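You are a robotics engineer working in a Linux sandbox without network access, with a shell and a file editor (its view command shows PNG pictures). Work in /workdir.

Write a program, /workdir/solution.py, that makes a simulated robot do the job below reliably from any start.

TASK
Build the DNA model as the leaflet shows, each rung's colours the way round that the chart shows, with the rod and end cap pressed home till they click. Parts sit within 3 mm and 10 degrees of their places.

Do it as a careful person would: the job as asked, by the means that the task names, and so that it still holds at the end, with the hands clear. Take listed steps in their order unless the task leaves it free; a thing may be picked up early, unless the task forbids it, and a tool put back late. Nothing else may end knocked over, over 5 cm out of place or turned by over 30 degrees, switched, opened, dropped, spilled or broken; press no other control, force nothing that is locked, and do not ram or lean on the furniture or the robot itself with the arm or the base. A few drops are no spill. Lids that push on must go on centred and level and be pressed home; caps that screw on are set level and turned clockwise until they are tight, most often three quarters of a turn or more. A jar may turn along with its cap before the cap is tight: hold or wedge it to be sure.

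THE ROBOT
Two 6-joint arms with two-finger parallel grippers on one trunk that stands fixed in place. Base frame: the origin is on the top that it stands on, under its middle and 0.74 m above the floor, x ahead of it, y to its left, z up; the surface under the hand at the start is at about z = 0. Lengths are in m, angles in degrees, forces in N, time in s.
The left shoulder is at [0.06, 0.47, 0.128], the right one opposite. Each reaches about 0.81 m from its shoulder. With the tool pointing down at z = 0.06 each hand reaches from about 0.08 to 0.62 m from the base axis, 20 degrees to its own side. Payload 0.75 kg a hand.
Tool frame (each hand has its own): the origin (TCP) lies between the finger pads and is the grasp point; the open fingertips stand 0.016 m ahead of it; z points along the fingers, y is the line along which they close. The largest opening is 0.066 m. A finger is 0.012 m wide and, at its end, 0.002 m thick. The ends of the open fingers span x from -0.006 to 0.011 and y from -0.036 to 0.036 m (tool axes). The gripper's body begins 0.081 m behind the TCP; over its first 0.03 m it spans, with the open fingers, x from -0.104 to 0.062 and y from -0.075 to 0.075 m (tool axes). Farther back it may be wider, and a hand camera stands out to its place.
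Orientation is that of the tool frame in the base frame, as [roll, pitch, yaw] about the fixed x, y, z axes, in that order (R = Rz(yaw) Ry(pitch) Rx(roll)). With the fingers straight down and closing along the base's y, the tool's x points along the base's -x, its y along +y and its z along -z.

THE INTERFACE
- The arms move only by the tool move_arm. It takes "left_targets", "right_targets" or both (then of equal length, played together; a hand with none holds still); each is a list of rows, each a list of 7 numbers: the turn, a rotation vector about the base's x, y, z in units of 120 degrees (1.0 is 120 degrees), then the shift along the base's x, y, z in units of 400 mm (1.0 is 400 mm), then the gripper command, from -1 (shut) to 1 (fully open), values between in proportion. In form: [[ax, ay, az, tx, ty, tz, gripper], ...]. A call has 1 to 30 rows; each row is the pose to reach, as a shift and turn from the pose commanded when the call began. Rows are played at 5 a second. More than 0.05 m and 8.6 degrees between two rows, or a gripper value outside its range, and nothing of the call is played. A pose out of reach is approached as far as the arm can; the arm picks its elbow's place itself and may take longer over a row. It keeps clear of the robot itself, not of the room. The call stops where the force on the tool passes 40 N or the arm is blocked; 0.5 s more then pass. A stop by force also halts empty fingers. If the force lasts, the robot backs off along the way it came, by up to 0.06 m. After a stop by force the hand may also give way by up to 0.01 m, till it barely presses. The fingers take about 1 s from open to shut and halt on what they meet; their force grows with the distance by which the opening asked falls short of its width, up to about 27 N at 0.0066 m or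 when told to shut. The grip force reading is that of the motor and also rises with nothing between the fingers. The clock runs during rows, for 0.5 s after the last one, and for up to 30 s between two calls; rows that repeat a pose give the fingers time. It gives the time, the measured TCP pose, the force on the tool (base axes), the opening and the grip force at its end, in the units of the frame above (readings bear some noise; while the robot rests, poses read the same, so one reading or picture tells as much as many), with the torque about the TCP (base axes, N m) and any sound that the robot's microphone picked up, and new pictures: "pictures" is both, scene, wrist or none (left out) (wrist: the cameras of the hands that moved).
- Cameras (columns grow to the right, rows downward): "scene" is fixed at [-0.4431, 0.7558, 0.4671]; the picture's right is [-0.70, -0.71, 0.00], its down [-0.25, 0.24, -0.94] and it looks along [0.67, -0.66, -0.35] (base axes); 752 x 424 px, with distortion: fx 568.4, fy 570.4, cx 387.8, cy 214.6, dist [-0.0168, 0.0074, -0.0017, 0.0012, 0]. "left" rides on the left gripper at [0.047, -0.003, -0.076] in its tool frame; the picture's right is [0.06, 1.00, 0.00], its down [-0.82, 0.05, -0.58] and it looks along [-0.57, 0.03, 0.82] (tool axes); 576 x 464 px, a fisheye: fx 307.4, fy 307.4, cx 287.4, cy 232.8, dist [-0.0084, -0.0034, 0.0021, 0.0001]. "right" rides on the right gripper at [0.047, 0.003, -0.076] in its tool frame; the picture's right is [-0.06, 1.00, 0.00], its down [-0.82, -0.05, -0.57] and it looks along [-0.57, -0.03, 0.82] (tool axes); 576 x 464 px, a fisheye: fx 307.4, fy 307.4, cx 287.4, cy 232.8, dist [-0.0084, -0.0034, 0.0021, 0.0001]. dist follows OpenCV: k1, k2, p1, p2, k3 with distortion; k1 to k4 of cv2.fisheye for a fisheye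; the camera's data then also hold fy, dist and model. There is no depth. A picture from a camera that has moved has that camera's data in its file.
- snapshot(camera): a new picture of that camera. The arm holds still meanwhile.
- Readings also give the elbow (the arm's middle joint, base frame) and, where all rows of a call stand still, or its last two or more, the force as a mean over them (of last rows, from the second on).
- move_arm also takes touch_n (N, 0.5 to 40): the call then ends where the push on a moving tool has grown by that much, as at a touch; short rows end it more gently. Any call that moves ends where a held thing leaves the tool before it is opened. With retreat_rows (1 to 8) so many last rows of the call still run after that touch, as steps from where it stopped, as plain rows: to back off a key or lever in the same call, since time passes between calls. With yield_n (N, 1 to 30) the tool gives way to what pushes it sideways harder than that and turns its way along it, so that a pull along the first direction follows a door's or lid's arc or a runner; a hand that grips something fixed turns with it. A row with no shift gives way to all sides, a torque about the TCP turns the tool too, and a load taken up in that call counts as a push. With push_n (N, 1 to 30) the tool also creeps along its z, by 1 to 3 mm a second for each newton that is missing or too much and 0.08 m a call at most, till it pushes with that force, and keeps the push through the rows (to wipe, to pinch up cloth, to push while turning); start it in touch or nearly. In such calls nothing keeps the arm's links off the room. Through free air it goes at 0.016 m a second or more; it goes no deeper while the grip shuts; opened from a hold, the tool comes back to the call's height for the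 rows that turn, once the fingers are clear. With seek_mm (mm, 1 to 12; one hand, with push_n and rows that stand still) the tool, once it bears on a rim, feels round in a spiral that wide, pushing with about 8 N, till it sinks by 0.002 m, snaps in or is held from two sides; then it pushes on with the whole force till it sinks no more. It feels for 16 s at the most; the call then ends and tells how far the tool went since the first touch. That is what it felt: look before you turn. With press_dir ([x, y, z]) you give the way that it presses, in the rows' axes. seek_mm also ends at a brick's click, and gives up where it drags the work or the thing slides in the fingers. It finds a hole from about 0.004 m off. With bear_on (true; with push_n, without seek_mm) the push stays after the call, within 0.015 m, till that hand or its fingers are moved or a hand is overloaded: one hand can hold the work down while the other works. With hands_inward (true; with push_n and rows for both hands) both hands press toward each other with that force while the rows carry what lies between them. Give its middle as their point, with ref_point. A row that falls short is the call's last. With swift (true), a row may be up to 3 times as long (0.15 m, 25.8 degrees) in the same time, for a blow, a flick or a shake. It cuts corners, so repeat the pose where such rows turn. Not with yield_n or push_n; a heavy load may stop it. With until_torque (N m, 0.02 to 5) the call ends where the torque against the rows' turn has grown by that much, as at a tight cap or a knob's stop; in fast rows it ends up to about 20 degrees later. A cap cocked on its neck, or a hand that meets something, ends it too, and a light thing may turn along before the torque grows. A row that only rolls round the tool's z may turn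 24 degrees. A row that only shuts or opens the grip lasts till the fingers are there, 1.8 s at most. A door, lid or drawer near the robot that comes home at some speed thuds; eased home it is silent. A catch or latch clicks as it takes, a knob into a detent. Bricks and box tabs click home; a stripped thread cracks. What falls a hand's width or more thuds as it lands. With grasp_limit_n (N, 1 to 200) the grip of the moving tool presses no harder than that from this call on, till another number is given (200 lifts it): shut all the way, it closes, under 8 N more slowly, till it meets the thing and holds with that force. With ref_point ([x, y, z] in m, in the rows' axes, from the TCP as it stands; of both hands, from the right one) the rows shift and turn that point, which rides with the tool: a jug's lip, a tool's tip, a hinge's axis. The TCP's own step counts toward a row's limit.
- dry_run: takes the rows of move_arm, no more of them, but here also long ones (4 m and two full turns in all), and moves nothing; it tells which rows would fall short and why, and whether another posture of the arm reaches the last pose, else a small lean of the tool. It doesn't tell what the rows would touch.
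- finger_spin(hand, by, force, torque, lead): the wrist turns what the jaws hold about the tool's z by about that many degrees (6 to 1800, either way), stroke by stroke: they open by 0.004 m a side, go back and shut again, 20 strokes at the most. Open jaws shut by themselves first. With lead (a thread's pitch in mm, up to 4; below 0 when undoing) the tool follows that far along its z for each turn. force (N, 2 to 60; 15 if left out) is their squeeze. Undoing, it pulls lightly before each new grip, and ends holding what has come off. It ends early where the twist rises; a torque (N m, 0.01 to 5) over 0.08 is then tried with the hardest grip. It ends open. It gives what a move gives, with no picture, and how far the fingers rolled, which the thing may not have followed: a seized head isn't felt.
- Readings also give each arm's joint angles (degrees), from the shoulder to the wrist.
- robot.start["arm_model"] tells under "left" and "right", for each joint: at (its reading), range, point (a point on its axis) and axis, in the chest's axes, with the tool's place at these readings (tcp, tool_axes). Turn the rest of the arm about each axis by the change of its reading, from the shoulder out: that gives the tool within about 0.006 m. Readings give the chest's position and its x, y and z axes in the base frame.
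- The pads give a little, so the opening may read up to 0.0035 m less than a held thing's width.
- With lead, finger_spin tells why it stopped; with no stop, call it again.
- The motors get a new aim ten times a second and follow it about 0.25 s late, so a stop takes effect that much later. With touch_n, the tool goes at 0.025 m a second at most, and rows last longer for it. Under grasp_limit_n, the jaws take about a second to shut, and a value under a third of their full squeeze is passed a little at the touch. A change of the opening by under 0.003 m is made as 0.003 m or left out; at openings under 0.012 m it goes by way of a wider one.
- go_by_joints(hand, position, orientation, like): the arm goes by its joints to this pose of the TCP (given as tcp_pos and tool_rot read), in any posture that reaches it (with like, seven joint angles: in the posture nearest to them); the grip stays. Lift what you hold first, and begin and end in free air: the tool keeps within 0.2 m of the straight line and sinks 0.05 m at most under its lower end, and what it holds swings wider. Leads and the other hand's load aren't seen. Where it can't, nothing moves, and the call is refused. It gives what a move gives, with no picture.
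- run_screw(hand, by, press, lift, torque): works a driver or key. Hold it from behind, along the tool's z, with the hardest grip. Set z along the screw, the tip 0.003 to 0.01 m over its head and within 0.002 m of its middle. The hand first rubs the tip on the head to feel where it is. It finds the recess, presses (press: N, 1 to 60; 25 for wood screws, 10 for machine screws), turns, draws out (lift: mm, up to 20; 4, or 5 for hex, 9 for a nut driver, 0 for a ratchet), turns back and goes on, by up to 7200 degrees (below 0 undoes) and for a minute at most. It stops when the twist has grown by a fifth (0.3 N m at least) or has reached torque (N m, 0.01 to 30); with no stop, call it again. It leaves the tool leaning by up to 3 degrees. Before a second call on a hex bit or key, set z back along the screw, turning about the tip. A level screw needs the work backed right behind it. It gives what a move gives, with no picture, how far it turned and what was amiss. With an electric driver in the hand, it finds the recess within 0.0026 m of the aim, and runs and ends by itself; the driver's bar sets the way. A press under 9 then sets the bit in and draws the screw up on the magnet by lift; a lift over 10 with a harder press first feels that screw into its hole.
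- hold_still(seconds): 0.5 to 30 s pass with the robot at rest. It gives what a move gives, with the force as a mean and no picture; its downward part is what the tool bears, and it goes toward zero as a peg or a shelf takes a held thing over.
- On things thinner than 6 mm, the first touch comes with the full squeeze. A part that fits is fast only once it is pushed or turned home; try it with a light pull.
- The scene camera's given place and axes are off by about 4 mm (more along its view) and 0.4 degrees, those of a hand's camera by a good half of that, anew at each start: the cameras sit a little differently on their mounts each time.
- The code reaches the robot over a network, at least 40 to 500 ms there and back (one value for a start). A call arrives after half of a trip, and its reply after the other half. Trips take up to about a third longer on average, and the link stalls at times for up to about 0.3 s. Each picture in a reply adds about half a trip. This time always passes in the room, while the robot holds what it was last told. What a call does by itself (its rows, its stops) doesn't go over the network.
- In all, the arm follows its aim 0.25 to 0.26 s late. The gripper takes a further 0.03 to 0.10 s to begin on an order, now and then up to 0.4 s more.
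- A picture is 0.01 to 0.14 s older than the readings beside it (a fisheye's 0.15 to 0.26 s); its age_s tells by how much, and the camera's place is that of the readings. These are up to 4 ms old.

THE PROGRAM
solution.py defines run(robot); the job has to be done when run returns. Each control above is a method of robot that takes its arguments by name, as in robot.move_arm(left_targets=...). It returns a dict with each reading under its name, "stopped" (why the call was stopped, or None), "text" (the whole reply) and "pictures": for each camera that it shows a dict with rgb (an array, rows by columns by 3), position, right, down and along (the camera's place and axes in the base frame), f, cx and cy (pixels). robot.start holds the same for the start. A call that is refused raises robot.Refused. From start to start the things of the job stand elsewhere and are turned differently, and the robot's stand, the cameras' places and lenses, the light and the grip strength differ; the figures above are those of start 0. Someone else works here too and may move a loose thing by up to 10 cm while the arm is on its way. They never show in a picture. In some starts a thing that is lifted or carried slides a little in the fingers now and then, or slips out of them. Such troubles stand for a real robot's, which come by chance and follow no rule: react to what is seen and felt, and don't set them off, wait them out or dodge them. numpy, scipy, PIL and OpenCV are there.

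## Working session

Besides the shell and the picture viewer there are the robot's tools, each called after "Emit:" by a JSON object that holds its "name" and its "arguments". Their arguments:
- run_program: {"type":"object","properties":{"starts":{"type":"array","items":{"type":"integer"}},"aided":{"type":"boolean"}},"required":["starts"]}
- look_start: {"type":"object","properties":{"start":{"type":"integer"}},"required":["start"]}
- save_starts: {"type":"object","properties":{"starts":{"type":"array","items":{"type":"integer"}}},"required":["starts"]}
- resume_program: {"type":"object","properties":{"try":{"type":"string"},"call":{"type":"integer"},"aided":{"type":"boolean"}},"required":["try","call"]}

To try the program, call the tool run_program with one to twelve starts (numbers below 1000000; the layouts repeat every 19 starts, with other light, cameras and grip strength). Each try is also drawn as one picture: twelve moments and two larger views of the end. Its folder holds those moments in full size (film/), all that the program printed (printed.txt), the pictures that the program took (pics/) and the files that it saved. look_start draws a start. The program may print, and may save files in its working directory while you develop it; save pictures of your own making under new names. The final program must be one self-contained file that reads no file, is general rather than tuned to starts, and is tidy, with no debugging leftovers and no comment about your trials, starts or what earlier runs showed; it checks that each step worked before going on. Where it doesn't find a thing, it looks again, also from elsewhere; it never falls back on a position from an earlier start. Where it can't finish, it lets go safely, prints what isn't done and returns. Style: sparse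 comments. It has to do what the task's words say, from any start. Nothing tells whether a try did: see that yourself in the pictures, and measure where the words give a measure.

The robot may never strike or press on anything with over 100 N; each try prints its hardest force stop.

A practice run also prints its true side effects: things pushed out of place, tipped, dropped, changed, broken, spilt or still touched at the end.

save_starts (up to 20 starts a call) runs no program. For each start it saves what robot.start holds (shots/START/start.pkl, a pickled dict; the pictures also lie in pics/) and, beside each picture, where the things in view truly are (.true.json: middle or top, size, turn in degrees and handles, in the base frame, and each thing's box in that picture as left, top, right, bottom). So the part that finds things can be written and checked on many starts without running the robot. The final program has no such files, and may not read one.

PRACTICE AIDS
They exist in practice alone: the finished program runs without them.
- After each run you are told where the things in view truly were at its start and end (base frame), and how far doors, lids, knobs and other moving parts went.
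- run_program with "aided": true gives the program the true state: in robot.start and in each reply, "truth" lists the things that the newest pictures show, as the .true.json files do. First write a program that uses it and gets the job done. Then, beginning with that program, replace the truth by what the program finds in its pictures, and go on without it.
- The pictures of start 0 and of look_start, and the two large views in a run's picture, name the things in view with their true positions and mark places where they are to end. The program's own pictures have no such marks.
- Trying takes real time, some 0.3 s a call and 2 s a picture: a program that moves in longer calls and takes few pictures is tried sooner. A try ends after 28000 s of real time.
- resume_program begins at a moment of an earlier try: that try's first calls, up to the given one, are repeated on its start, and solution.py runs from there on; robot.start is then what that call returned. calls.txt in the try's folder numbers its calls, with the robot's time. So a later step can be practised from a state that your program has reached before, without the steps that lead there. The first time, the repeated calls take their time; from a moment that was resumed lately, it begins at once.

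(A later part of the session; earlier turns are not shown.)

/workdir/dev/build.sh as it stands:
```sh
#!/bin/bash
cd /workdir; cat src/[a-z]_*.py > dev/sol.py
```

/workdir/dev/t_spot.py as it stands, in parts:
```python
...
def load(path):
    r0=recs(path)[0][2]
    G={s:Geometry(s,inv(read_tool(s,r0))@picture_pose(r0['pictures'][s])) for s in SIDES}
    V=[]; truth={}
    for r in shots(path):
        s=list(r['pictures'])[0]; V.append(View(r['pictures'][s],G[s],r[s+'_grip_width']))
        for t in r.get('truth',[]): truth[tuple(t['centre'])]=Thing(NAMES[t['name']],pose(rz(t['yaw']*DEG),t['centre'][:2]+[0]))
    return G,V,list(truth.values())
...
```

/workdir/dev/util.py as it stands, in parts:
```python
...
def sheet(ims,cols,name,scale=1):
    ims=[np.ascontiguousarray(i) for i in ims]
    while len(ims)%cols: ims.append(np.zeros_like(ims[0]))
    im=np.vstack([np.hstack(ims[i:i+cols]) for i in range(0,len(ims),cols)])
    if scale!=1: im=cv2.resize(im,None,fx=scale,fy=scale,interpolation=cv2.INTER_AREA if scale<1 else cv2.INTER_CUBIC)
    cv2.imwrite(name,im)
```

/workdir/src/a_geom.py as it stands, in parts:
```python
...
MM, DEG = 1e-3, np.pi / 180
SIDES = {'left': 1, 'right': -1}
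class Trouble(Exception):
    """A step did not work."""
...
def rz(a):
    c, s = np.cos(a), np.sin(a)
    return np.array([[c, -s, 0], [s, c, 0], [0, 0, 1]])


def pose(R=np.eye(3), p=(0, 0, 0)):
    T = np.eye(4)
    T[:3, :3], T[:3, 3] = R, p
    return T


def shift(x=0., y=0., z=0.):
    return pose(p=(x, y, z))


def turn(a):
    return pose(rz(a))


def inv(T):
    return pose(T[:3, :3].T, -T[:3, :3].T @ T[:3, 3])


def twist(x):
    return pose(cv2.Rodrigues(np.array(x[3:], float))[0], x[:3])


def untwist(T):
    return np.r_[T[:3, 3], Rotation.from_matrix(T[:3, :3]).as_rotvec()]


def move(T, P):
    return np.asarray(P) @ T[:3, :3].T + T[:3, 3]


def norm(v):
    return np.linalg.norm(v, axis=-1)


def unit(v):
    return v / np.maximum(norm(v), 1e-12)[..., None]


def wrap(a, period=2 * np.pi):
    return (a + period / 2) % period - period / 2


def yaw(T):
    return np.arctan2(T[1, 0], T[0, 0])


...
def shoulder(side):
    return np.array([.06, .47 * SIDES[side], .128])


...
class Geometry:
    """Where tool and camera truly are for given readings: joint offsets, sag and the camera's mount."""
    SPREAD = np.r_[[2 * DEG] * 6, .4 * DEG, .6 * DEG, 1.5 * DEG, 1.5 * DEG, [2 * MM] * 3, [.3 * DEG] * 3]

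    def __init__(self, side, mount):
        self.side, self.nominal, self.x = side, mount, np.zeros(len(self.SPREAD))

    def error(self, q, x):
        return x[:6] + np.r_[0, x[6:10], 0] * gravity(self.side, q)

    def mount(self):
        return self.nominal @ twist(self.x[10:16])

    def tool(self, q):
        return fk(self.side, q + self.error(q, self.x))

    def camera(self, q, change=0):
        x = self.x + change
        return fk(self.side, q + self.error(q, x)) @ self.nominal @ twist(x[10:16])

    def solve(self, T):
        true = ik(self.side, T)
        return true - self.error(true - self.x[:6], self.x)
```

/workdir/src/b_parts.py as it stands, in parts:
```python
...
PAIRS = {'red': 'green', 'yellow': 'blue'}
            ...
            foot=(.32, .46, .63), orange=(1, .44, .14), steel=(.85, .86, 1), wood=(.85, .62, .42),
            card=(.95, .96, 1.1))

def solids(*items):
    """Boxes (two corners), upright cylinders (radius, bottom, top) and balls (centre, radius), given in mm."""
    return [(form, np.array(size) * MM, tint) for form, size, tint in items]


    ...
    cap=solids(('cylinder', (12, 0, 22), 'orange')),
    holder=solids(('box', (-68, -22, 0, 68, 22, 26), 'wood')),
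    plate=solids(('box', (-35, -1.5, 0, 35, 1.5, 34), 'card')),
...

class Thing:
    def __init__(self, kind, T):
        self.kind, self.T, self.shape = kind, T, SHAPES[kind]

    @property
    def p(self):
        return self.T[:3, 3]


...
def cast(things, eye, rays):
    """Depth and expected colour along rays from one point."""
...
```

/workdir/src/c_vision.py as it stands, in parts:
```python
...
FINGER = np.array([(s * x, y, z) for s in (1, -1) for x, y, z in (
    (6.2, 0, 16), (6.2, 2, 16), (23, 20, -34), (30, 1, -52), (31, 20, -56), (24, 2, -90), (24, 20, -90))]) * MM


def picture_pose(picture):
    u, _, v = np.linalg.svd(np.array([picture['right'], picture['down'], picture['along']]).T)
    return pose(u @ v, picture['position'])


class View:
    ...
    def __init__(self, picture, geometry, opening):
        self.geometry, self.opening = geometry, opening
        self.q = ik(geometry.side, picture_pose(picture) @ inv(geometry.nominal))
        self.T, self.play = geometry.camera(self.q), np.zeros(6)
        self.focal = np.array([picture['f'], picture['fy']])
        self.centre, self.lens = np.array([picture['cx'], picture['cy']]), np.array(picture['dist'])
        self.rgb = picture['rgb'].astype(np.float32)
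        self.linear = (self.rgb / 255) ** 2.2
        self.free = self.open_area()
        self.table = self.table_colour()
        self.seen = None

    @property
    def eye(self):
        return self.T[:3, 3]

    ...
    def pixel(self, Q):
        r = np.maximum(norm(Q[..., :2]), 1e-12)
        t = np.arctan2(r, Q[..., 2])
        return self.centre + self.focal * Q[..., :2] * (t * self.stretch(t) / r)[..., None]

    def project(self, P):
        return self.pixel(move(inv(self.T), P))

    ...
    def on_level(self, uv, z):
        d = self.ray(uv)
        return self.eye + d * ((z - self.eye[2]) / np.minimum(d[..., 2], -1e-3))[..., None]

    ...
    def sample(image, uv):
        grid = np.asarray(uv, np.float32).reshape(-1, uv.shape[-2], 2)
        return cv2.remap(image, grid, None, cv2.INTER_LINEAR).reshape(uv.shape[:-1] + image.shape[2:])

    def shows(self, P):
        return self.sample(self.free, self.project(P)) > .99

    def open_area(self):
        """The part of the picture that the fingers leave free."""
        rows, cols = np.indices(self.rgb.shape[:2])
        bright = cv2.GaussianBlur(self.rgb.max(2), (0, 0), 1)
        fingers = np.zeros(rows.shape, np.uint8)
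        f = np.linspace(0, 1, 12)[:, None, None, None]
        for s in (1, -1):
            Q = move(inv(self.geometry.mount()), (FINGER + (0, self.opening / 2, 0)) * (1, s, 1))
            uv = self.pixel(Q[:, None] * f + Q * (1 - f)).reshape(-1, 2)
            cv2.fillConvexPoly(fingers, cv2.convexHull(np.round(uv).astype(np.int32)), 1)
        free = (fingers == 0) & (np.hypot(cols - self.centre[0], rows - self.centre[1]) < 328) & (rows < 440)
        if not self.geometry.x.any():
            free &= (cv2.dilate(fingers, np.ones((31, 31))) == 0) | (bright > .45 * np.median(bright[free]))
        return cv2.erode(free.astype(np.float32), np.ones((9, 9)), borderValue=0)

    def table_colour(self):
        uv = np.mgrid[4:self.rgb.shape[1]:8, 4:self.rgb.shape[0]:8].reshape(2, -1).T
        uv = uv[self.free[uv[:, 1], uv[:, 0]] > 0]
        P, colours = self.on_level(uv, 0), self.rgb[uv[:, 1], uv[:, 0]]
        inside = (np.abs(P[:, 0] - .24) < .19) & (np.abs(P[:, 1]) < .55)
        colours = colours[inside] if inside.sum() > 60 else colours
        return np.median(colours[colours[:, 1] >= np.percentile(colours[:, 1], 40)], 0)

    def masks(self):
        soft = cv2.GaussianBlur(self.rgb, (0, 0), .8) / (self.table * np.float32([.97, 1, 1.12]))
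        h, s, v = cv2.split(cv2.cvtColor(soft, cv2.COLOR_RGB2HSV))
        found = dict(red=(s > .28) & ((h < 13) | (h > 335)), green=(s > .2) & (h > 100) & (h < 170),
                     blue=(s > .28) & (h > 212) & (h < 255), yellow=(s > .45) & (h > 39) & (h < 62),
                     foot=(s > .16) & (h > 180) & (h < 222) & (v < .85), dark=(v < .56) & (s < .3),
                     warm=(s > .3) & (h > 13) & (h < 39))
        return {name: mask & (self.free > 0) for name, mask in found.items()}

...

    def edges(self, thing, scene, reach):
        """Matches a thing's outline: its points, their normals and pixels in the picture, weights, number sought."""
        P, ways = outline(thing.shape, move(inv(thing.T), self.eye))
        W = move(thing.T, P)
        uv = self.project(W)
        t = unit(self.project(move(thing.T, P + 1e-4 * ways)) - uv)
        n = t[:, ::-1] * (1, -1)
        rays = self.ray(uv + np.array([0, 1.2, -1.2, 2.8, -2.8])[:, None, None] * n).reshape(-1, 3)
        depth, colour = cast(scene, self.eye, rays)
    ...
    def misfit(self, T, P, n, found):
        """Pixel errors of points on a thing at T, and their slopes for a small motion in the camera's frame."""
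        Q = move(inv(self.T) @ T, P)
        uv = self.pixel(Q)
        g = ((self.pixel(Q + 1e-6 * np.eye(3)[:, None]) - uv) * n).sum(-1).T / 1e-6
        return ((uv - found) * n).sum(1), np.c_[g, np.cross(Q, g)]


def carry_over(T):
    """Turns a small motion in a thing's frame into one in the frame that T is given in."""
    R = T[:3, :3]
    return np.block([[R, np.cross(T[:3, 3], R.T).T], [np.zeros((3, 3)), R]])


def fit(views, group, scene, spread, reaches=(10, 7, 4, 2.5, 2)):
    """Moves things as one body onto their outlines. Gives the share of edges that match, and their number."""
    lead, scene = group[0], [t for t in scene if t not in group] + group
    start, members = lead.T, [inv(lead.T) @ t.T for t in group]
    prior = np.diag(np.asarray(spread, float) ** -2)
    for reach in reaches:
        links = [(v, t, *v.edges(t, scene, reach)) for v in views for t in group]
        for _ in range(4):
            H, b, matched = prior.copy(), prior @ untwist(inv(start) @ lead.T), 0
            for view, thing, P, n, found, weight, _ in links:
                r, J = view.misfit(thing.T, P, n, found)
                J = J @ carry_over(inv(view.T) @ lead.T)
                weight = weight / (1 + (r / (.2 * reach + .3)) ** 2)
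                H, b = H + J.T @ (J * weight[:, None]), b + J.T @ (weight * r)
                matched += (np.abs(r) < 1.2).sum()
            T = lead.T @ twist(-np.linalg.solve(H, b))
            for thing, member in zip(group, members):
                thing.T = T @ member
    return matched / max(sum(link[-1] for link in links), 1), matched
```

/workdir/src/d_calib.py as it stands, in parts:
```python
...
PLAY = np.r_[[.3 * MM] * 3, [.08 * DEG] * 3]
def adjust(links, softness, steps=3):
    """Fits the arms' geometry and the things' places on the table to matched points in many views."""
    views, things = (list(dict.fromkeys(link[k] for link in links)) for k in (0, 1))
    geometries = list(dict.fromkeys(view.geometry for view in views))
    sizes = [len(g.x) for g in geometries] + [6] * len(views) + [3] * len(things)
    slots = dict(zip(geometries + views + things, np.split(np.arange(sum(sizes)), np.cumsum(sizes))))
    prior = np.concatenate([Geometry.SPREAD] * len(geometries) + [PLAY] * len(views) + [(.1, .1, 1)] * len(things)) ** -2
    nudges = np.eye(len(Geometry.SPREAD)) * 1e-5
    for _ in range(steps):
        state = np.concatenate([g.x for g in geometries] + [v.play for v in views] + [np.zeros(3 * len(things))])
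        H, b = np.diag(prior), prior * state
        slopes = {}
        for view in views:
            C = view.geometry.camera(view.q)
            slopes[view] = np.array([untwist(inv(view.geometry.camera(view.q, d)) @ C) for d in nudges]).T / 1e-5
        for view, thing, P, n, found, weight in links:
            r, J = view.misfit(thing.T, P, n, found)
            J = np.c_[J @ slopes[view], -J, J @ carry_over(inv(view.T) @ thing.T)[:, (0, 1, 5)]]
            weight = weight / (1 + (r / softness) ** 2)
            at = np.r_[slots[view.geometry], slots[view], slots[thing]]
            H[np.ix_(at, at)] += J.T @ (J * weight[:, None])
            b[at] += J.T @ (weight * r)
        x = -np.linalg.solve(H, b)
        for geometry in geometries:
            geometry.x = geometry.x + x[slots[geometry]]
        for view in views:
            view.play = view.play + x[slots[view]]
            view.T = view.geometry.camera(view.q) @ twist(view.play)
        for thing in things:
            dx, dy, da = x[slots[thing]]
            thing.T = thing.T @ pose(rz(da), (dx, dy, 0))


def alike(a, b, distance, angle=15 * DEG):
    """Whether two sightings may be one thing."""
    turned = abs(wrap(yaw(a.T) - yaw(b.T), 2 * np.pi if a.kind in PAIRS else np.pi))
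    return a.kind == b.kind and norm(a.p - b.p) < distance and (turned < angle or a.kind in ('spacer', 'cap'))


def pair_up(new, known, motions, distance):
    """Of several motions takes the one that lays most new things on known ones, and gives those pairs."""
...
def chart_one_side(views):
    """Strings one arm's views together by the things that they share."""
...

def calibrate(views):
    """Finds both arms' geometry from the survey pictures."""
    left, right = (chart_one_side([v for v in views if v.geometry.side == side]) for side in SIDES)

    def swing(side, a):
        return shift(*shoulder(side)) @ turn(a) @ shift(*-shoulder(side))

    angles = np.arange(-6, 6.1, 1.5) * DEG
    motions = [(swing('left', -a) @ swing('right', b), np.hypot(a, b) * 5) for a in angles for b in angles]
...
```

```bash
cd /workdir/src; python - <<'E'
import re
a=open('a_geom.py').read()
a=a.replace("""    SPREAD = np.r_[[2 * DEG] * 6, .4 * DEG, .6 * DEG, 1.5 * DEG, 1.5 * DEG, [2 * MM] * 3, [.3 * DEG] * 3]

    def __init__(self, side, mount):
        self.side, self.nominal, self.x = side, mount, np.zeros(len(self.SPREAD))
""","""
    def __init__(self, side, mount):
        self.side, self.nominal = side, mount
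        self.guess = np.r_[[0] * 6, 0, .05 * DEG, .25 * DEG, .5 * DEG, [0] * 6]
        self.spread = np.r_[np.array([1, 1, 1, 3, 2, 3, .1, .2, .5, .6]) * DEG, 2 * MM, 2 * MM, 4 * MM, [.3 * DEG] * 3]
        self.x = self.guess.copy()
""").replace('x[10:16]','x[10:]')
open('a_geom.py','w').write(a)
b=open('b_parts.py').read()
b=b.replace("""    holder=solids(('box', (-68, -22, 0, 68, 22, 26), 'wood')),""","""    holder=solids(('box', (-75, -30, 0, 75, 30, 5), 'slab'), ('box', (-70, -25, 5, 70, 25, 26.3), 'wood'),
                  ('box', (-65, -4, 26.3, 9, 4, 34), 'wood')),""").replace("            card=(.95, .96, 1.1))","            slab=(.6, .43, .28), card=(1.1, 1.1, 1.25))")
b=b.replace("\n\n\nclass Thing:","""
LOOSE = ('red', 'yellow', 'spacer', 'cap')
IN_HOLDER = dict(plate=shift(-28 * MM, 0, 26 * MM), rod=shift(45 * MM, 0, 8 * MM))
ON_FOOT = dict(plate=shift(0, -46.5 * MM, 10 * MM), rod=shift(z=12 * MM), spacer=turn(-36 * DEG) @ shift(z=30 * MM),
               cap=shift(z=238 * MM))
FIRST_RUNG, RISE, ROD_LENGTH = 46 * MM, 16 * MM, 243 * MM


class Thing:""")
open('b_parts.py','w').write(b)
c=open('c_vision.py').read()
c=c.replace("""    (6.2, 0, 16), (6.2, 2, 16), (23, 20, -34), (30, 1, -52), (31, 20, -56), (24, 2, -90), (24, 20, -90))]) * MM""",
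"""    (5.3, 0, 16), (5.3, 2, 16), (23, 20, -34), (29, 1, -52), (31, 20, -56), (24, 2, -90), (24, 20, -90))]) * MM
FINGER[:, 0] += 2.6 * MM""")
c=c.replace("""        self.free = self.open_area()
        self.table = self.table_colour()
        self.seen = None
""","""        self.prepare()

    def prepare(self):
        self.T = self.geometry.camera(self.q) @ twist(self.play)
        self.free = self.open_area()
        self.table = self.table_colour()
        self.masks = self.colour_masks()
""").replace("self.T, self.play = geometry.camera(self.q), np.zeros(6)","self.play = np.zeros(6)")
c=c.replace("        bright = cv2.GaussianBlur(self.rgb.max(2), (0, 0), 1)\n","").replace("""        if not self.geometry.x.any():
            free &= (cv2.dilate(fingers, np.ones((31, 31))) == 0) | (bright > .45 * np.median(bright[free]))
""","").replace("np.ones((9, 9)), borderValue=0","np.ones((7, 7)), borderValue=0")
i=c.index("    def masks(self):"); j=c.index("    def edges(self")
c=c[:i]+'''    def colour_masks(self):
        soft = cv2.GaussianBlur(self.rgb, (0, 0), .8) / (self.table * np.float32([.97, 1, 1.12]))
        h, s, v = cv2.split(cv2.cvtColor(soft, cv2.COLOR_RGB2HSV))
        found = dict(red=(s > .28) & ((h < 12) | (h > 340)), green=(s > .2) & (h > 105) & (h < 160),
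                     blue=(s > .28) & (h > 213) & (h < 245), yellow=(s > .42) & (h > 39) & (h < 60),
                     foot=(s > .14) & (h > 185) & (h < 213) & (v < .85), dark=(v < .58) & (s < .22),
                     orange=(s > .36) & (h > 13) & (h < 28), wood=(s > .3) & (h > 26) & (h < 38),
                     bare=(s > .08) & (s < .26) & (h > 36) & (h < 62) & (v > .55))
        return {name: mask.astype(np.uint8) * (self.free > 0) for name, mask in found.items()}

    def share(self, colour, P):
        """How many of the points in sight have a colour; None where most are out of sight."""
        seen = self.shows(P)
        return self.sample(self.masks[colour], self.project(P))[seen].mean() if seen.mean() > .6 else None

    def blobs(self, colour, z, least, most):
        """Whole patches of a colour within a range of areas (square mm): outline at height z and middle pixel."""
        inner = cv2.erode(self.free, np.ones((3, 3)))
        for contour in cv2.findContours(self.masks[colour], cv2.RETR_EXTERNAL, cv2.CHAIN_APPROX_NONE)[0]:
            uv, moments = contour[:, 0], cv2.moments(cv2.convexHull(contour))
            if moments['m00'] > 25 and inner[uv[:, 1], uv[:, 0]].mean() > .9:
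                rim = self.on_level(uv, z)[:, :2].astype(np.float32)
                if least < cv2.contourArea(cv2.convexHull(rim)) / MM ** 2 < most:
                    yield rim, np.array([moments['m10'], moments['m01']]) / moments['m00']

    def spot(self):
        """Loose parts on the table, roughly placed, each with points of it and their pixels."""
        found = []
        for kind, other in PAIRS.items():
            ends = [[uv for _, uv in self.blobs(c, 9 * MM, 230, 1300)] for c in (kind, other)]
            for pair in (np.array([u, v]) for u in ends[0] for v in ends[1]):
                A, B = self.on_level(pair, 9 * MM)
                T = pose(rz(np.arctan2(*(A - B)[1::-1])), (A + B) / 2 * (1, 1, 0))
                if 46 * MM < norm(A - B) < 66 * MM and self.has_beads(T, norm(A - B) / (56 * MM)):
                    found.append((Thing(kind, T), np.array([(28, 0, 9), (-28, 0, 9)]) * MM, pair))
        for kind, colour, z, least, most in (('spacer', 'dark', 8, 500, 1250), ('cap', 'orange', 11, 330, 1150)):
            for rim, uv in self.blobs(colour, z * MM, least, most):
                p, (width, length) = self.on_level(uv, z * MM), np.sort(cv2.minAreaRect(rim)[1])
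                solid = cv2.contourArea(rim) > .85 * cv2.contourArea(cv2.convexHull(rim))
                alone = (self.share('bare', p + CIRCLE * (length / 2 + 6 * MM)) or 0) > .5
                if solid and alone and width > 20 * MM and length < 1.8 * width:
                    found.append((Thing(kind, shift(*p[:2])), np.array([(0, 0, z * MM)]), uv[None]))
        return [f for f in found if -.1 < f[0].p[0] < .62 and abs(f[0].p[1]) < .65]

    def has_beads(self, T, scale):
        """Tells a real rung from a printed one or a chance pair by its hole and dark beads."""
        beads = (move(T, np.array([s * 47.5 * scale, s * 15.5 * scale, 16]) * MM + 3 * MM * CIRCLE) for s in (1, -1))
        shares = [share for share in (self.share('dark', bead) for bead in beads) if share is not None]
        return min(shares, default=0) > .25 and (self.share('dark', move(T, (0, 0, .014) + .004 * CIRCLE)) or 0) > .1

    def lacks(self, thing):
        """Whether a loose part's place is in plain sight and the part is not there."""
        marks = {'spacer': [('dark', 0)], 'cap': [('orange', 0)]}.get(thing.kind) or [(thing.kind, 28), (PAIRS[thing.kind], -28)]
        spots = [(colour, move(thing.T, np.array([x, 0, 11]) * MM + 6 * MM * CIRCLE)) for colour, x in marks]
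        return any((self.share('bare', P) or 0) > .6 for _, P in spots)

'''+c[j:]
c=c.replace("\n\n\ndef picture_pose","\nCIRCLE = np.array([(np.cos(a), np.sin(a), 0) for a in np.arange(16) * np.pi / 8])\n\n\ndef picture_pose")
open('c_vision.py','w').write(c)
d=open('d_calib.py').read()
d=d.replace("np.concatenate([Geometry.SPREAD] * len(geometries) + [PLAY]","np.concatenate([g.spread for g in geometries] + [PLAY]").replace("np.concatenate([g.x for g in geometries] +","np.concatenate([g.x - g.guess for g in geometries] +")
d=d.replace("    nudges = np.eye(len(Geometry.SPREAD)) * 1e-5\n","").replace("for d in nudges]","for d in np.eye(16) * 1e-5]").replace("[len(g.x) for g in geometries]","[16] * len(geometries)")
d=d.replace("        view.T = view.geometry.camera(view.q)\n        sightings","        view.prepare()\n        sightings")
d=d[:d.index("def calibrate(views)")]+'''def find_mount(views):
    """Places a camera on its hand by the corners of the open fingertips."""
    view, geometry = views[0], views[0].geometry
    light = np.max([v.linear[..., 1] / (v.table[1] / 255) ** 2.2 for v in views], 0)
    tips = move(inv(geometry.nominal), [(8 * MM, s * view.opening / 2, 16 * MM) for s in (-1, 1)])
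    corners = []
    for s, guess in zip((-1, 1), view.pixel(tips)):
        grid = guess + np.mgrid[-24:24:.25, -24:24:.25].transpose(1, 2, 0)
        patch = view.sample(light, grid)
        dark = grid[patch < np.percentile(patch, (3, 60)).mean()]
        reach = dark @ (-s * .6, -.8)
        corners.append(dark[reach > reach.max() - .3].mean(0))
    x = np.zeros(3)
    for _ in range(4):
        error = (view.pixel(tips - x) - corners).ravel()
        slope = np.array([(view.pixel(tips - x - d) - corners).ravel() - error for d in np.eye(3) * 1e-5]).T / 1e-5
        x -= np.linalg.lstsq(slope, error, rcond=None)[0]
    if np.abs(error).max() < 1.5 and norm(x) < 12 * MM:
        geometry.guess[10:13] = geometry.x[10:13] = x
        geometry.spread[10:13] = .5 * MM


def calibrate_roughly(views):
    """Finds both arms' geometry from where the parts appear in the survey pictures. Gives the parts."""
    left, right = (chart_one_side([v for v in views if v.geometry.side == side]) for side in SIDES)
    if not left or not right:
        raise Trouble('no parts in sight')

    def swing(side, a):
        return shift(*shoulder(side)) @ turn(a) @ shift(*-shoulder(side))

    angles = np.arange(-6, 6.1, 1.5) * DEG
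    motions = [(swing('left', -a) @ swing('right', b), np.hypot(a, b) * 5) for a in angles for b in angles]
    pairs = pair_up(*(list(dict.fromkeys(link[1] for link in links)) for links in (right, left)), motions, .02)
    links = left + [(view, pairs.get(thing, thing), *rest) for view, thing, *rest in right]
    for softness in (40, 10, 3):
        adjust(links, softness)
    things = []
    for _, thing, *_ in links:
        if not any(alike(thing, other, .02) for other in things):
            things.append(thing)
    for view in views:
        view.prepare()
    return things


def calibrate_finely(views, things):
    for reach in (5, 3, 2):
        links = []
        for view in views:
            for thing in things:
                if thing.kind in (*PAIRS, 'foot') and norm(thing.p - view.eye) < .48 and view.shows(move(thing.T, SPAN)).any():
                    *match, sought = view.edges(thing, things, reach)
                    r = view.misfit(thing.T, *match[:3])[0]
                    if (np.abs(r) < .6 * reach).sum() > max(.5 * sought, 12):
                        links.append((view, thing, *match[:3], match[3] * min(1, 30 / len(r)) ** .5))
        adjust(links, .15 * reach + .3)
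    print('calibration', len(links), np.median(np.abs(np.concatenate([l[0].misfit(l[1].T, *l[2:5])[0] for l in links])))) #dbg


SPAN = np.array([(-40, 0, 10), (0, 0, 10), (40, 0, 10)]) * MM
'''
open('d_calib.py','w').write(d)
E
cat > e_room.py <<'E'


# ---------------------------------------------------------------- the map of the table

CELL, CORNER, CELLS = 4 * MM, np.array([-.3, -.8]), (300, 400)
GRID = np.dstack([*(np.indices(CELLS) * CELL + CORNER[:, None, None]), np.zeros(CELLS)])

# How far a fit may shift and turn a thing from where it is expected, in its own axes.
UNSURE = np.r_[10 * MM, 10 * MM, .3 * MM, .1 * DEG, .1 * DEG, 10 * DEG]
STANDING = np.r_[10 * MM, 10 * MM, 1 * MM, .1 * DEG, .1 * DEG, 10 * DEG]


def cell(P):
    index = np.clip(np.rint((P[..., :2] - CORNER) / CELL).astype(int), 0, np.array(CELLS) - 1)
    return index[..., 0], index[..., 1]


def disc(radius):
    return cv2.getStructuringElement(cv2.MORPH_ELLIPSE, (2 * round(radius / CELL) + 1,) * 2)


def mosaic(views, colour, z):
    """Seen from above: how often each cell shows a colour at height z, and whether it was in sight."""
    total, weight = np.zeros(CELLS), np.zeros(CELLS)
    for view in views:
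        P = GRID + (0, 0, z)
        uv = view.project(P)
        w = unit(view.eye - P)[..., 2] ** 8
        total += w * view.sample(view.masks[colour], uv)
        weight += w * view.sample(view.free, uv)
    return total / (weight + 1e-9), weight > .01


def relief(things):
    heights, tops = np.zeros(CELLS, np.float32), []
    for thing in things:
        for form, size, _ in thing.shape:
            if form == 'box':
                P = size.reshape(2, 3)[np.array(list(np.ndindex(2, 2, 2))), range(3)]
            elif form == 'ball':
                P = size[:3] + size[3] * (CIRCLE + (0, 0, 1))
            else:
                P = np.vstack([size[0] * CIRCLE + (0, 0, z) for z in size[1:]])
            tops.append(move(thing.T, P))
    for P in sorted(tops, key=lambda P: P[:, 2].max()):
        cv2.fillConvexPoly(heights, cv2.convexHull(np.array(cell(P), np.int32).T[:, ::-1].copy()), float(P[:, 2].max()))
    return heights


class Room:
    """What is known of the table and the things on it."""

    def __init__(self):
        self.things, self.model, self.stored = [], [], []
        self.table, self.fixed = np.ones(CELLS, bool), np.zeros(CELLS, np.float32)

    def of(self, *kinds):
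        return [t for t in self.things if t.kind in kinds and t not in self.model]

    def find_ground(self, views):
        """Finds the bare table, and from it the boards that lean behind it and the wall."""
        x, y = GRID[..., 0], GRID[..., 1]
        share, seen = mosaic(views, 'bare', 0)
        bare = cv2.morphologyEx((share > .5).astype(np.uint8), cv2.MORPH_OPEN, disc(8 * MM))
        bare[(x < .38) & (cv2.dilate(relief(self.things), disc(12 * MM)) > 0)] = 1
        bare = cv2.morphologyEx(bare, cv2.MORPH_CLOSE, disc(40 * MM))
        labels = ndimage.label(bare)[0]
        self.table = ndimage.binary_fill_holes(labels == np.bincount(labels[labels > 0]).argmax())
        edge = ndimage.minimum_filter1d(np.where(~self.table & (x > .38), x, 1).min(0), 7)
        self.fixed = np.clip(1.4 * (x - edge + CELL), 0, .27).astype(np.float32)
        self.fixed[y < np.median(np.where(self.table, y, 0).min(1)[(x[:, 0] > .2) & (x[:, 0] < .45)]) - CELL] = 1
        mast = np.hypot(np.maximum(x, 0), y)
        bases = np.hypot(x - .06, np.abs(y) - .47)
        for where, height in ((bases < .11, .02), (bases < .07, .17), (np.hypot(x, y) < .057, .08), (mast < .035, 1)):
            self.fixed[where] = np.maximum(self.fixed[where], height)

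    def heights(self, margin, skip=()):
        return cv2.dilate(np.maximum(self.fixed, relief(t for t in self.things if t not in skip)), disc(margin))

    def locate(self, kind, views):
        """Finds the foot or the holder by its colour, and carries along what stands in it."""
        colour, z, half, group = dict(foot=('foot', 8 * MM, (75 * MM, 55 * MM), self.model),
                                      holder=('wood', 18 * MM, (73 * MM, 28 * MM), self.stored))[kind]
        (own, _), (bare, _) = mosaic(views, colour, z), mosaic(views, 'bare', z)
        own, bare = (own * self.table).astype(np.float32), bare.astype(np.float32)
        offsets, best = np.mgrid[-28:29, -28:29].transpose(1, 2, 0) * CELL, (0, None)
        for a in np.arange(0, 180, 3) * DEG:
            beyond = (np.abs(offsets @ rz(a)[:2, :2]) - half).max(-1)
            inside, around = np.float32(beyond < 0), np.float32((beyond >= 0) & (beyond < 12 * MM))
            score = (cv2.filter2D(own, -1, inside - around) + cv2.filter2D(bare, -1, .3 * around - inside)) / inside.sum()
            if score.max() > best[0]:
                best = score.max(), pose(rz(a), GRID[np.unravel_index(score.argmax(), CELLS)])
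        print('locate', kind, round(float(best[0]), 2)) #dbg
        if best[0] < .4:
            return False
        if not group:
            group += [Thing(kind, np.eye(4))] + [Thing(k, T) for k, T in IN_HOLDER.items() if kind == 'holder']
            self.things += group
        near = sorted(views, key=lambda v: norm(v.eye - best[1][:3, 3]) + 1 - v.shows(move(best[1], SPAN)).mean())[:3]
        trials = []
        for a in (0, np.pi):
            put(group, best[1] @ turn(a))
            trials.append((*fit(near, [t for t in group if t.kind != 'rod'], self.things, UNSURE, (8, 5, 3, 2), group), group[0].T))
        share, _, T = max(trials, key=lambda trial: trial[0])
        print('  ways', [t[:2] for t in trials]) #dbg
        put(group, pose(rz(yaw(T)), T[:3, 3] * (1, 1, 0)))
        return share > .5

    def hidden(self, view, P):
        return (cast(self.model + self.stored, view.eye, unit(P - view.eye))[0] < norm(P - view.eye)).any()

    def update(self, view):
        """Forgets loose parts that have gone, and notes those that are new or have moved."""
        self.things = [t for t in self.things if t in self.model or t.kind not in LOOSE or t.p[2] > .01
                       or norm(t.p - view.eye) > .45 or not view.lacks(t)]
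        for thing, _, _ in view.spot():
            if not self.table[cell(thing.p)] or norm(thing.p - view.eye) > .48 or self.hidden(view, move(thing.T, SPAN / 3)):
                continue
            if any(alike(thing, known, 5 * MM, 5 * DEG) for known in self.things):
                continue
            same = [t for t in self.of(*LOOSE) if t.p[2] < .01 and norm(t.p - thing.p) < 22 * MM]
            share, count = fit([view], [thing], [t for t in self.things if t not in same], UNSURE, (6, 3, 2))
            if share > .6 and count > 20:
                print('new' if not same else 'moved', thing.kind, thing.p.round(3), round(share, 2), count) #dbg
                if same and same[0].kind == thing.kind:
                    same[0].T = thing.T
                else:
                    self.things = [t for t in self.things if t not in same] + [thing]


def put(group, T):
    """Moves things as one body so that the first comes to T."""
    motion = T @ inv(group[0].T)
    for thing in group:
        thing.T = motion @ thing.T
E
python - <<'E'
c=open('/workdir/src/c_vision.py').read()
i=c.index("def fit(views")
c=c[:i]+'''def put(group, T):
    """Moves things as one body so that the first comes to T."""
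    motion = T @ inv(group[0].T)
    for thing in group:
        thing.T = motion @ thing.T


def fit(views, group, scene, spread, reaches=(10, 7, 4, 2.5, 2)):
    """Moves things as one body onto their outlines. Gives the share of edges that match, and their number."""
    lead, start, scene = group[0], group[0].T, [t for t in scene if t not in group] + group
    prior = np.diag(np.asarray(spread, float) ** -2)
    for reach in reaches:
        links = [(v, t, *v.edges(t, scene, reach)) for v in views for t in group if t.kind != 'rod' or t is lead]
        for _ in range(4):
            H, b, matched = prior.copy(), prior @ untwist(inv(start) @ lead.T), 0
            for view, thing, P, n, found, weight, _ in links:
                r, J = view.misfit(thing.T, P, n, found)
                J = J @ carry_over(inv(view.T) @ lead.T)
                weight = weight / (1 + (r / (.2 * reach + .3)) ** 2)
                H, b = H + J.T @ (J * weight[:, None]), b + J.T @ (weight * r)
                matched += int((np.abs(r) < 1.2).sum())
            put(group, lead.T @ twist(-np.linalg.solve(H, b)))
    return matched / max(sum(link[-1] for link in links), 1), matched
'''
open('/workdir/src/c_vision.py','w').write(c)
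e=open('/workdir/src/e_room.py').read()
e=e[:e.index("\n\ndef put(group")]
e=e.replace("fit(near, [t for t in group if t.kind != 'rod'], self.things, UNSURE, (8, 5, 3, 2), group)","fit(near, group, self.things, UNSURE, (8, 5, 3, 2))")
open('/workdir/src/e_room.py','w').write(e)
E
cd ../dev; ./build.sh; cat > t_cal.py <<'E'
from t_spot import *
np.set_printoptions(precision=2,suppress=True,linewidth=200)
def run_one(path):
    G,V,truth=load(path); t=time.time()
    for g in G.values(): find_mount([v for v in V if v.geometry is g][:5])
    R=Room(); R.things=calibrate_roughly(V); R.find_ground(V)
    R.things=[t for t in R.things if R.table[cell(t.p)]]
    ok=R.locate('foot',V),R.locate('holder',V)
    calibrate_finely(V,R.things)
    for v in V: v.prepare(); R.update(v)
    things=R.things; E=[];extra=[]
    for th in things:
        m=[k for k in truth if k.kind==th.kind and norm((k.p-th.p)[:2])<.03]
        if m: E.append(np.r_[(th.p-m[0].p)[:2]/MM,wrap(yaw(th.T)-yaw(m[0].T))/DEG if th.kind not in('cap','spacer','rod') else 0])
        elif th.kind not in('holder','cap'): extra.append((th.kind,th.p[:2]))
    E=np.array(E); miss=[(k.kind,k.p[:2]) for k in truth if not any(k.kind==th.kind and norm((k.p-th.p)[:2])<.03 for th in things)]
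    play=np.array([v.play for v in V])
    print(path[8:],'%.1fs'%(time.time()-t),ok,'n',len(things),'maxerr',abs(E).max(0),'play %.0f'%((play/PLAY)**2).sum(),'extra',extra,'miss',miss,*[(g.guess[10:13]/MM,g.x[10:13]/MM) for g in G.values()])
    return G,V,R,truth
if __name__=='__main__':
    ims=[]
    for st in sys.argv[1:]:
        G,V,R,truth=run_one('../runs/'+st)
        ims.append(np.dstack([R.table*120,*[np.clip(R.heights(.004)**.4*330,0,255)]*2]).astype(np.uint8)[::-1,::-1])
        pickle.dump((G,R),open('/tmp/room_%s.pkl'%st,'wb'))
    sheet(ims,4,'/tmp/a.png')
E
python t_cal.py 007_start{1,2,5,8,9,13,15,18} 006_start{0,3,4,15} 2>&1 | sed 's/array//g'
```

```text
locate foot 1.05
  ways [(0.6459197786998617, 467), (0.22451790633608815, 163)]
locate holder 0.92
  ways [(0.71939736346516, 382), (0.2443064182194617, 118)]
calibration 95 0.2326585791684146
007_start1 10.4s (True, True) n 18 maxerr [ 10.59   3.31 177.55] play 16 extra [('plate', ([ 0.42, -0.4 ])), ('rod', ([ 0.38, -0.4 ]))] miss [('plate', ([ 0.38, -0.4 ])), ('rod', ([ 0.45, -0.4 ]))] (([ 2.05,  0.82, -3.77]), ([ 1.86,  0.73, -3.8 ])) (([-1.98,  2.19, -0.04]), ([-1.58,  2.26, -0.17]))
locate foot 1.05
  ways [(0.6783783783783783, 502), (0.24175824175824176, 154)]
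locate holder 0.87
  ways [(0.7058823529411765, 456), (0.36192109777015435, 211)]
calibration 98 0.25551186343755206
007_start2 10.3s (True, True) n 18 maxerr [  4.69   4.2  179.21] play 88 extra [('plate', ([ 0.4 , -0.41])), ('rod', ([ 0.36, -0.4 ]))] miss [('plate', ([ 0.35, -0.41])), ('rod', ([ 0.42, -0.42]))] (([-0.24, -0.58,  1.97]), ([-0.27, -0.3 ,  2.46])) (([ 0.35, -0.39,  1.26]), ([ 1.2 , -0.7 ,  1.75]))
locate foot 1.07
  ways [(0.5893108298171589, 419), (0.7845117845117845, 466)]
locate holder 0.83
  ways [(0.6747404844290658, 390), (0.23625254582484725, 116)]
calibration 109 0.2434800062155679
007_start5 10.4s (True, True) n 18 maxerr [5.17 3.55 0.97] play 45 extra [('plate', ([ 0.38, -0.36])), ('rod', ([ 0.34, -0.35]))] miss [('plate', ([ 0.34, -0.36])), ('rod', ([ 0.41, -0.36]))] (([1.44, 2.18, 5.95]), ([2.17, 1.86, 5.81])) (([ 2.61, -0.88,  1.43]), ([ 2.65, -0.77,  1.14]))
locate foot 1.06
  ways [(0.5641492265696088, 620), (0.2653061224489796, 234)]
locate holder 0.84
  ways [(0.7618296529968455, 483), (0.4869281045751634, 298)]
calibration 95 0.24995464141890225
007_start8 10.2s (True, True) n 18 maxerr [ 20.4    7.39 178.51] play 20 extra [] miss [] (([ 0.02,  0.81, -1.03]), ([ 0.61,  1.07, -1.37])) (([2.75, 1.37, 1.05]), ([3.  , 0.99, 0.58]))
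locate foot 1.06
  ways [(0.4300341296928328, 378), (0.09406657018813314, 65)]
locate holder 0.85
  ways [(0.7075471698113207, 450), (0.2780952380952381, 146)]
calibration 102 0.22392087084380122
007_start9 10.4s (False, True) n 18 maxerr [ 17.94   2.8  179.64] play 13 extra [] miss [] (([1.65, 0.95, 4.37]), ([1.55, 0.81, 4.09])) (([ 1.12,  0.14, -2.62]), ([ 1.39, -0.11, -2.48]))
locate foot 1.04
  ways [(0.9379084967320261, 574), (0.0599721059972106, 43)]
locate holder 0.88
  ways [(0.7481031866464339, 493), (0.8240866035182679, 609)]
calibration 97 0.2384972565229055
007_start13 10.5s (True, True) n 18 maxerr [4.78 3.79 3.73] play 24 extra [] miss [] (([-0.16, -3.2 , -0.8 ]), ([ 0.2 , -3.05, -1.31])) (([-0.78, -1.18, -1.65]), ([-1.15, -0.98, -1.61]))
locate foot 1.05
  ways [(0.6666666666666666, 410), (0.2859848484848485, 151)]
locate holder 0.85
  ways [(0.7068965517241379, 492), (0.2682926829268293, 132)]
calibration 89 0.2432860371184871
007_start15 10.3s (True, True) n 18 maxerr [  4.17   1.24 178.02] play 54 extra [('plate', ([ 0.36, -0.39])), ('rod', ([ 0.32, -0.38]))] miss [('plate', ([ 0.32, -0.39])), ('rod', ([ 0.39, -0.39]))] (([0.18, 1.93, 7.19]), ([0.3 , 2.72, 8.09])) (([ 1.69, -2.15,  0.98]), ([ 2.63, -1.78,  1.95]))
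locate foot 1.07
  ways [(0.9472972972972973, 701), (0.09055118110236221, 69)]
locate holder 0.87
  ways [(0.6931818181818182, 244), (0.4142857142857143, 145)]
calibration 105 0.2371987784637846
007_start18 10.0s (True, True) n 18 maxerr [5.96 2.65 6.27] play 17 extra [('plate', ([ 0.31, -0.47])), ('rod', ([ 0.26, -0.44]))] miss [('plate', ([ 0.27, -0.45])), ('rod', ([ 0.33, -0.48]))] (([-0.23, -0.55,  2.28]), ([ 0.14, -0.43,  2.76])) (([ 1.53, -0.39, -2.43]), ([ 1.76, -0.82, -2.08]))
locate foot 1.05
  ways [(0.7002881844380403, 729), (0.5205128205128206, 406)]
locate holder 0.86
  ways [(0.6014492753623188, 415), (0.763271162123386, 532)]
calibration 100 0.23566240112121675
006_start0 10.4s (True, True) n 18 maxerr [11.09  4.98  9.92] play 44 extra [] miss [] (([-0.82,  0.51,  0.72]), ([-0.5 ,  0.6 ,  1.44])) (([-0.2 ,  1.24,  1.28]), ([-0.  ,  0.7 ,  1.12]))
locate foot 1.06
  ways [(0.4713302752293578, 411), (0.3111111111111111, 266)]
locate holder 0.87
  ways [(0.8370786516853933, 447), (0.42272727272727273, 186)]
calibration 100 0.23721989517198303
006_start3 10.4s (False, True) n 18 maxerr [ 12.72   4.26 170.79] play 23 extra [] miss [] (([ 2.31, -0.32, -3.32]), ([ 2.46,  0.08, -3.14])) (([-2.34,  2.15, -4.43]), ([-1.81,  1.7 , -4.15]))
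locate foot 1.06
  ways [(0.6448863636363636, 454), (0.09081196581196581, 85)]
locate holder 0.8
  ways [(0.775609756097561, 477), (0.4793650793650794, 302)]
calibration 88 0.24779665906554232
moved red [ 0.29 -0.2  -0.  ] 0.84 128
006_start4 10.2s (True, True) n 18 maxerr [  6.94   6.6  176.39] play 19 extra [] miss [] (([ 1.74, -1.3 , -2.11]), ([ 1.81, -1.34, -2.  ])) (([ 0.39,  0.54, -0.57]), ([ 0.59,  1.03, -0.04]))
locate foot 1.05
  ways [(0.36116910229645094, 346), (0.4939759036144578, 451)]
locate holder 0.87
  ways [(0.7640891218872871, 583), (0.20272572402044292, 119)]
calibration 106 0.26625044524349867
006_start15 10.7s (False, True) n 18 maxerr [3.87 1.1  0.85] play 57 extra [('plate', ([ 0.37, -0.39])), ('rod', ([ 0.31, -0.38]))] miss [('plate', ([ 0.32, -0.39])), ('rod', ([ 0.39, -0.39]))] (([0.17, 1.9 , 7.21]), ([0.47, 2.2 , 7.72])) (([ 1.7 , -2.11,  0.87]), ([ 2.61, -2.38,  1.65]))
```

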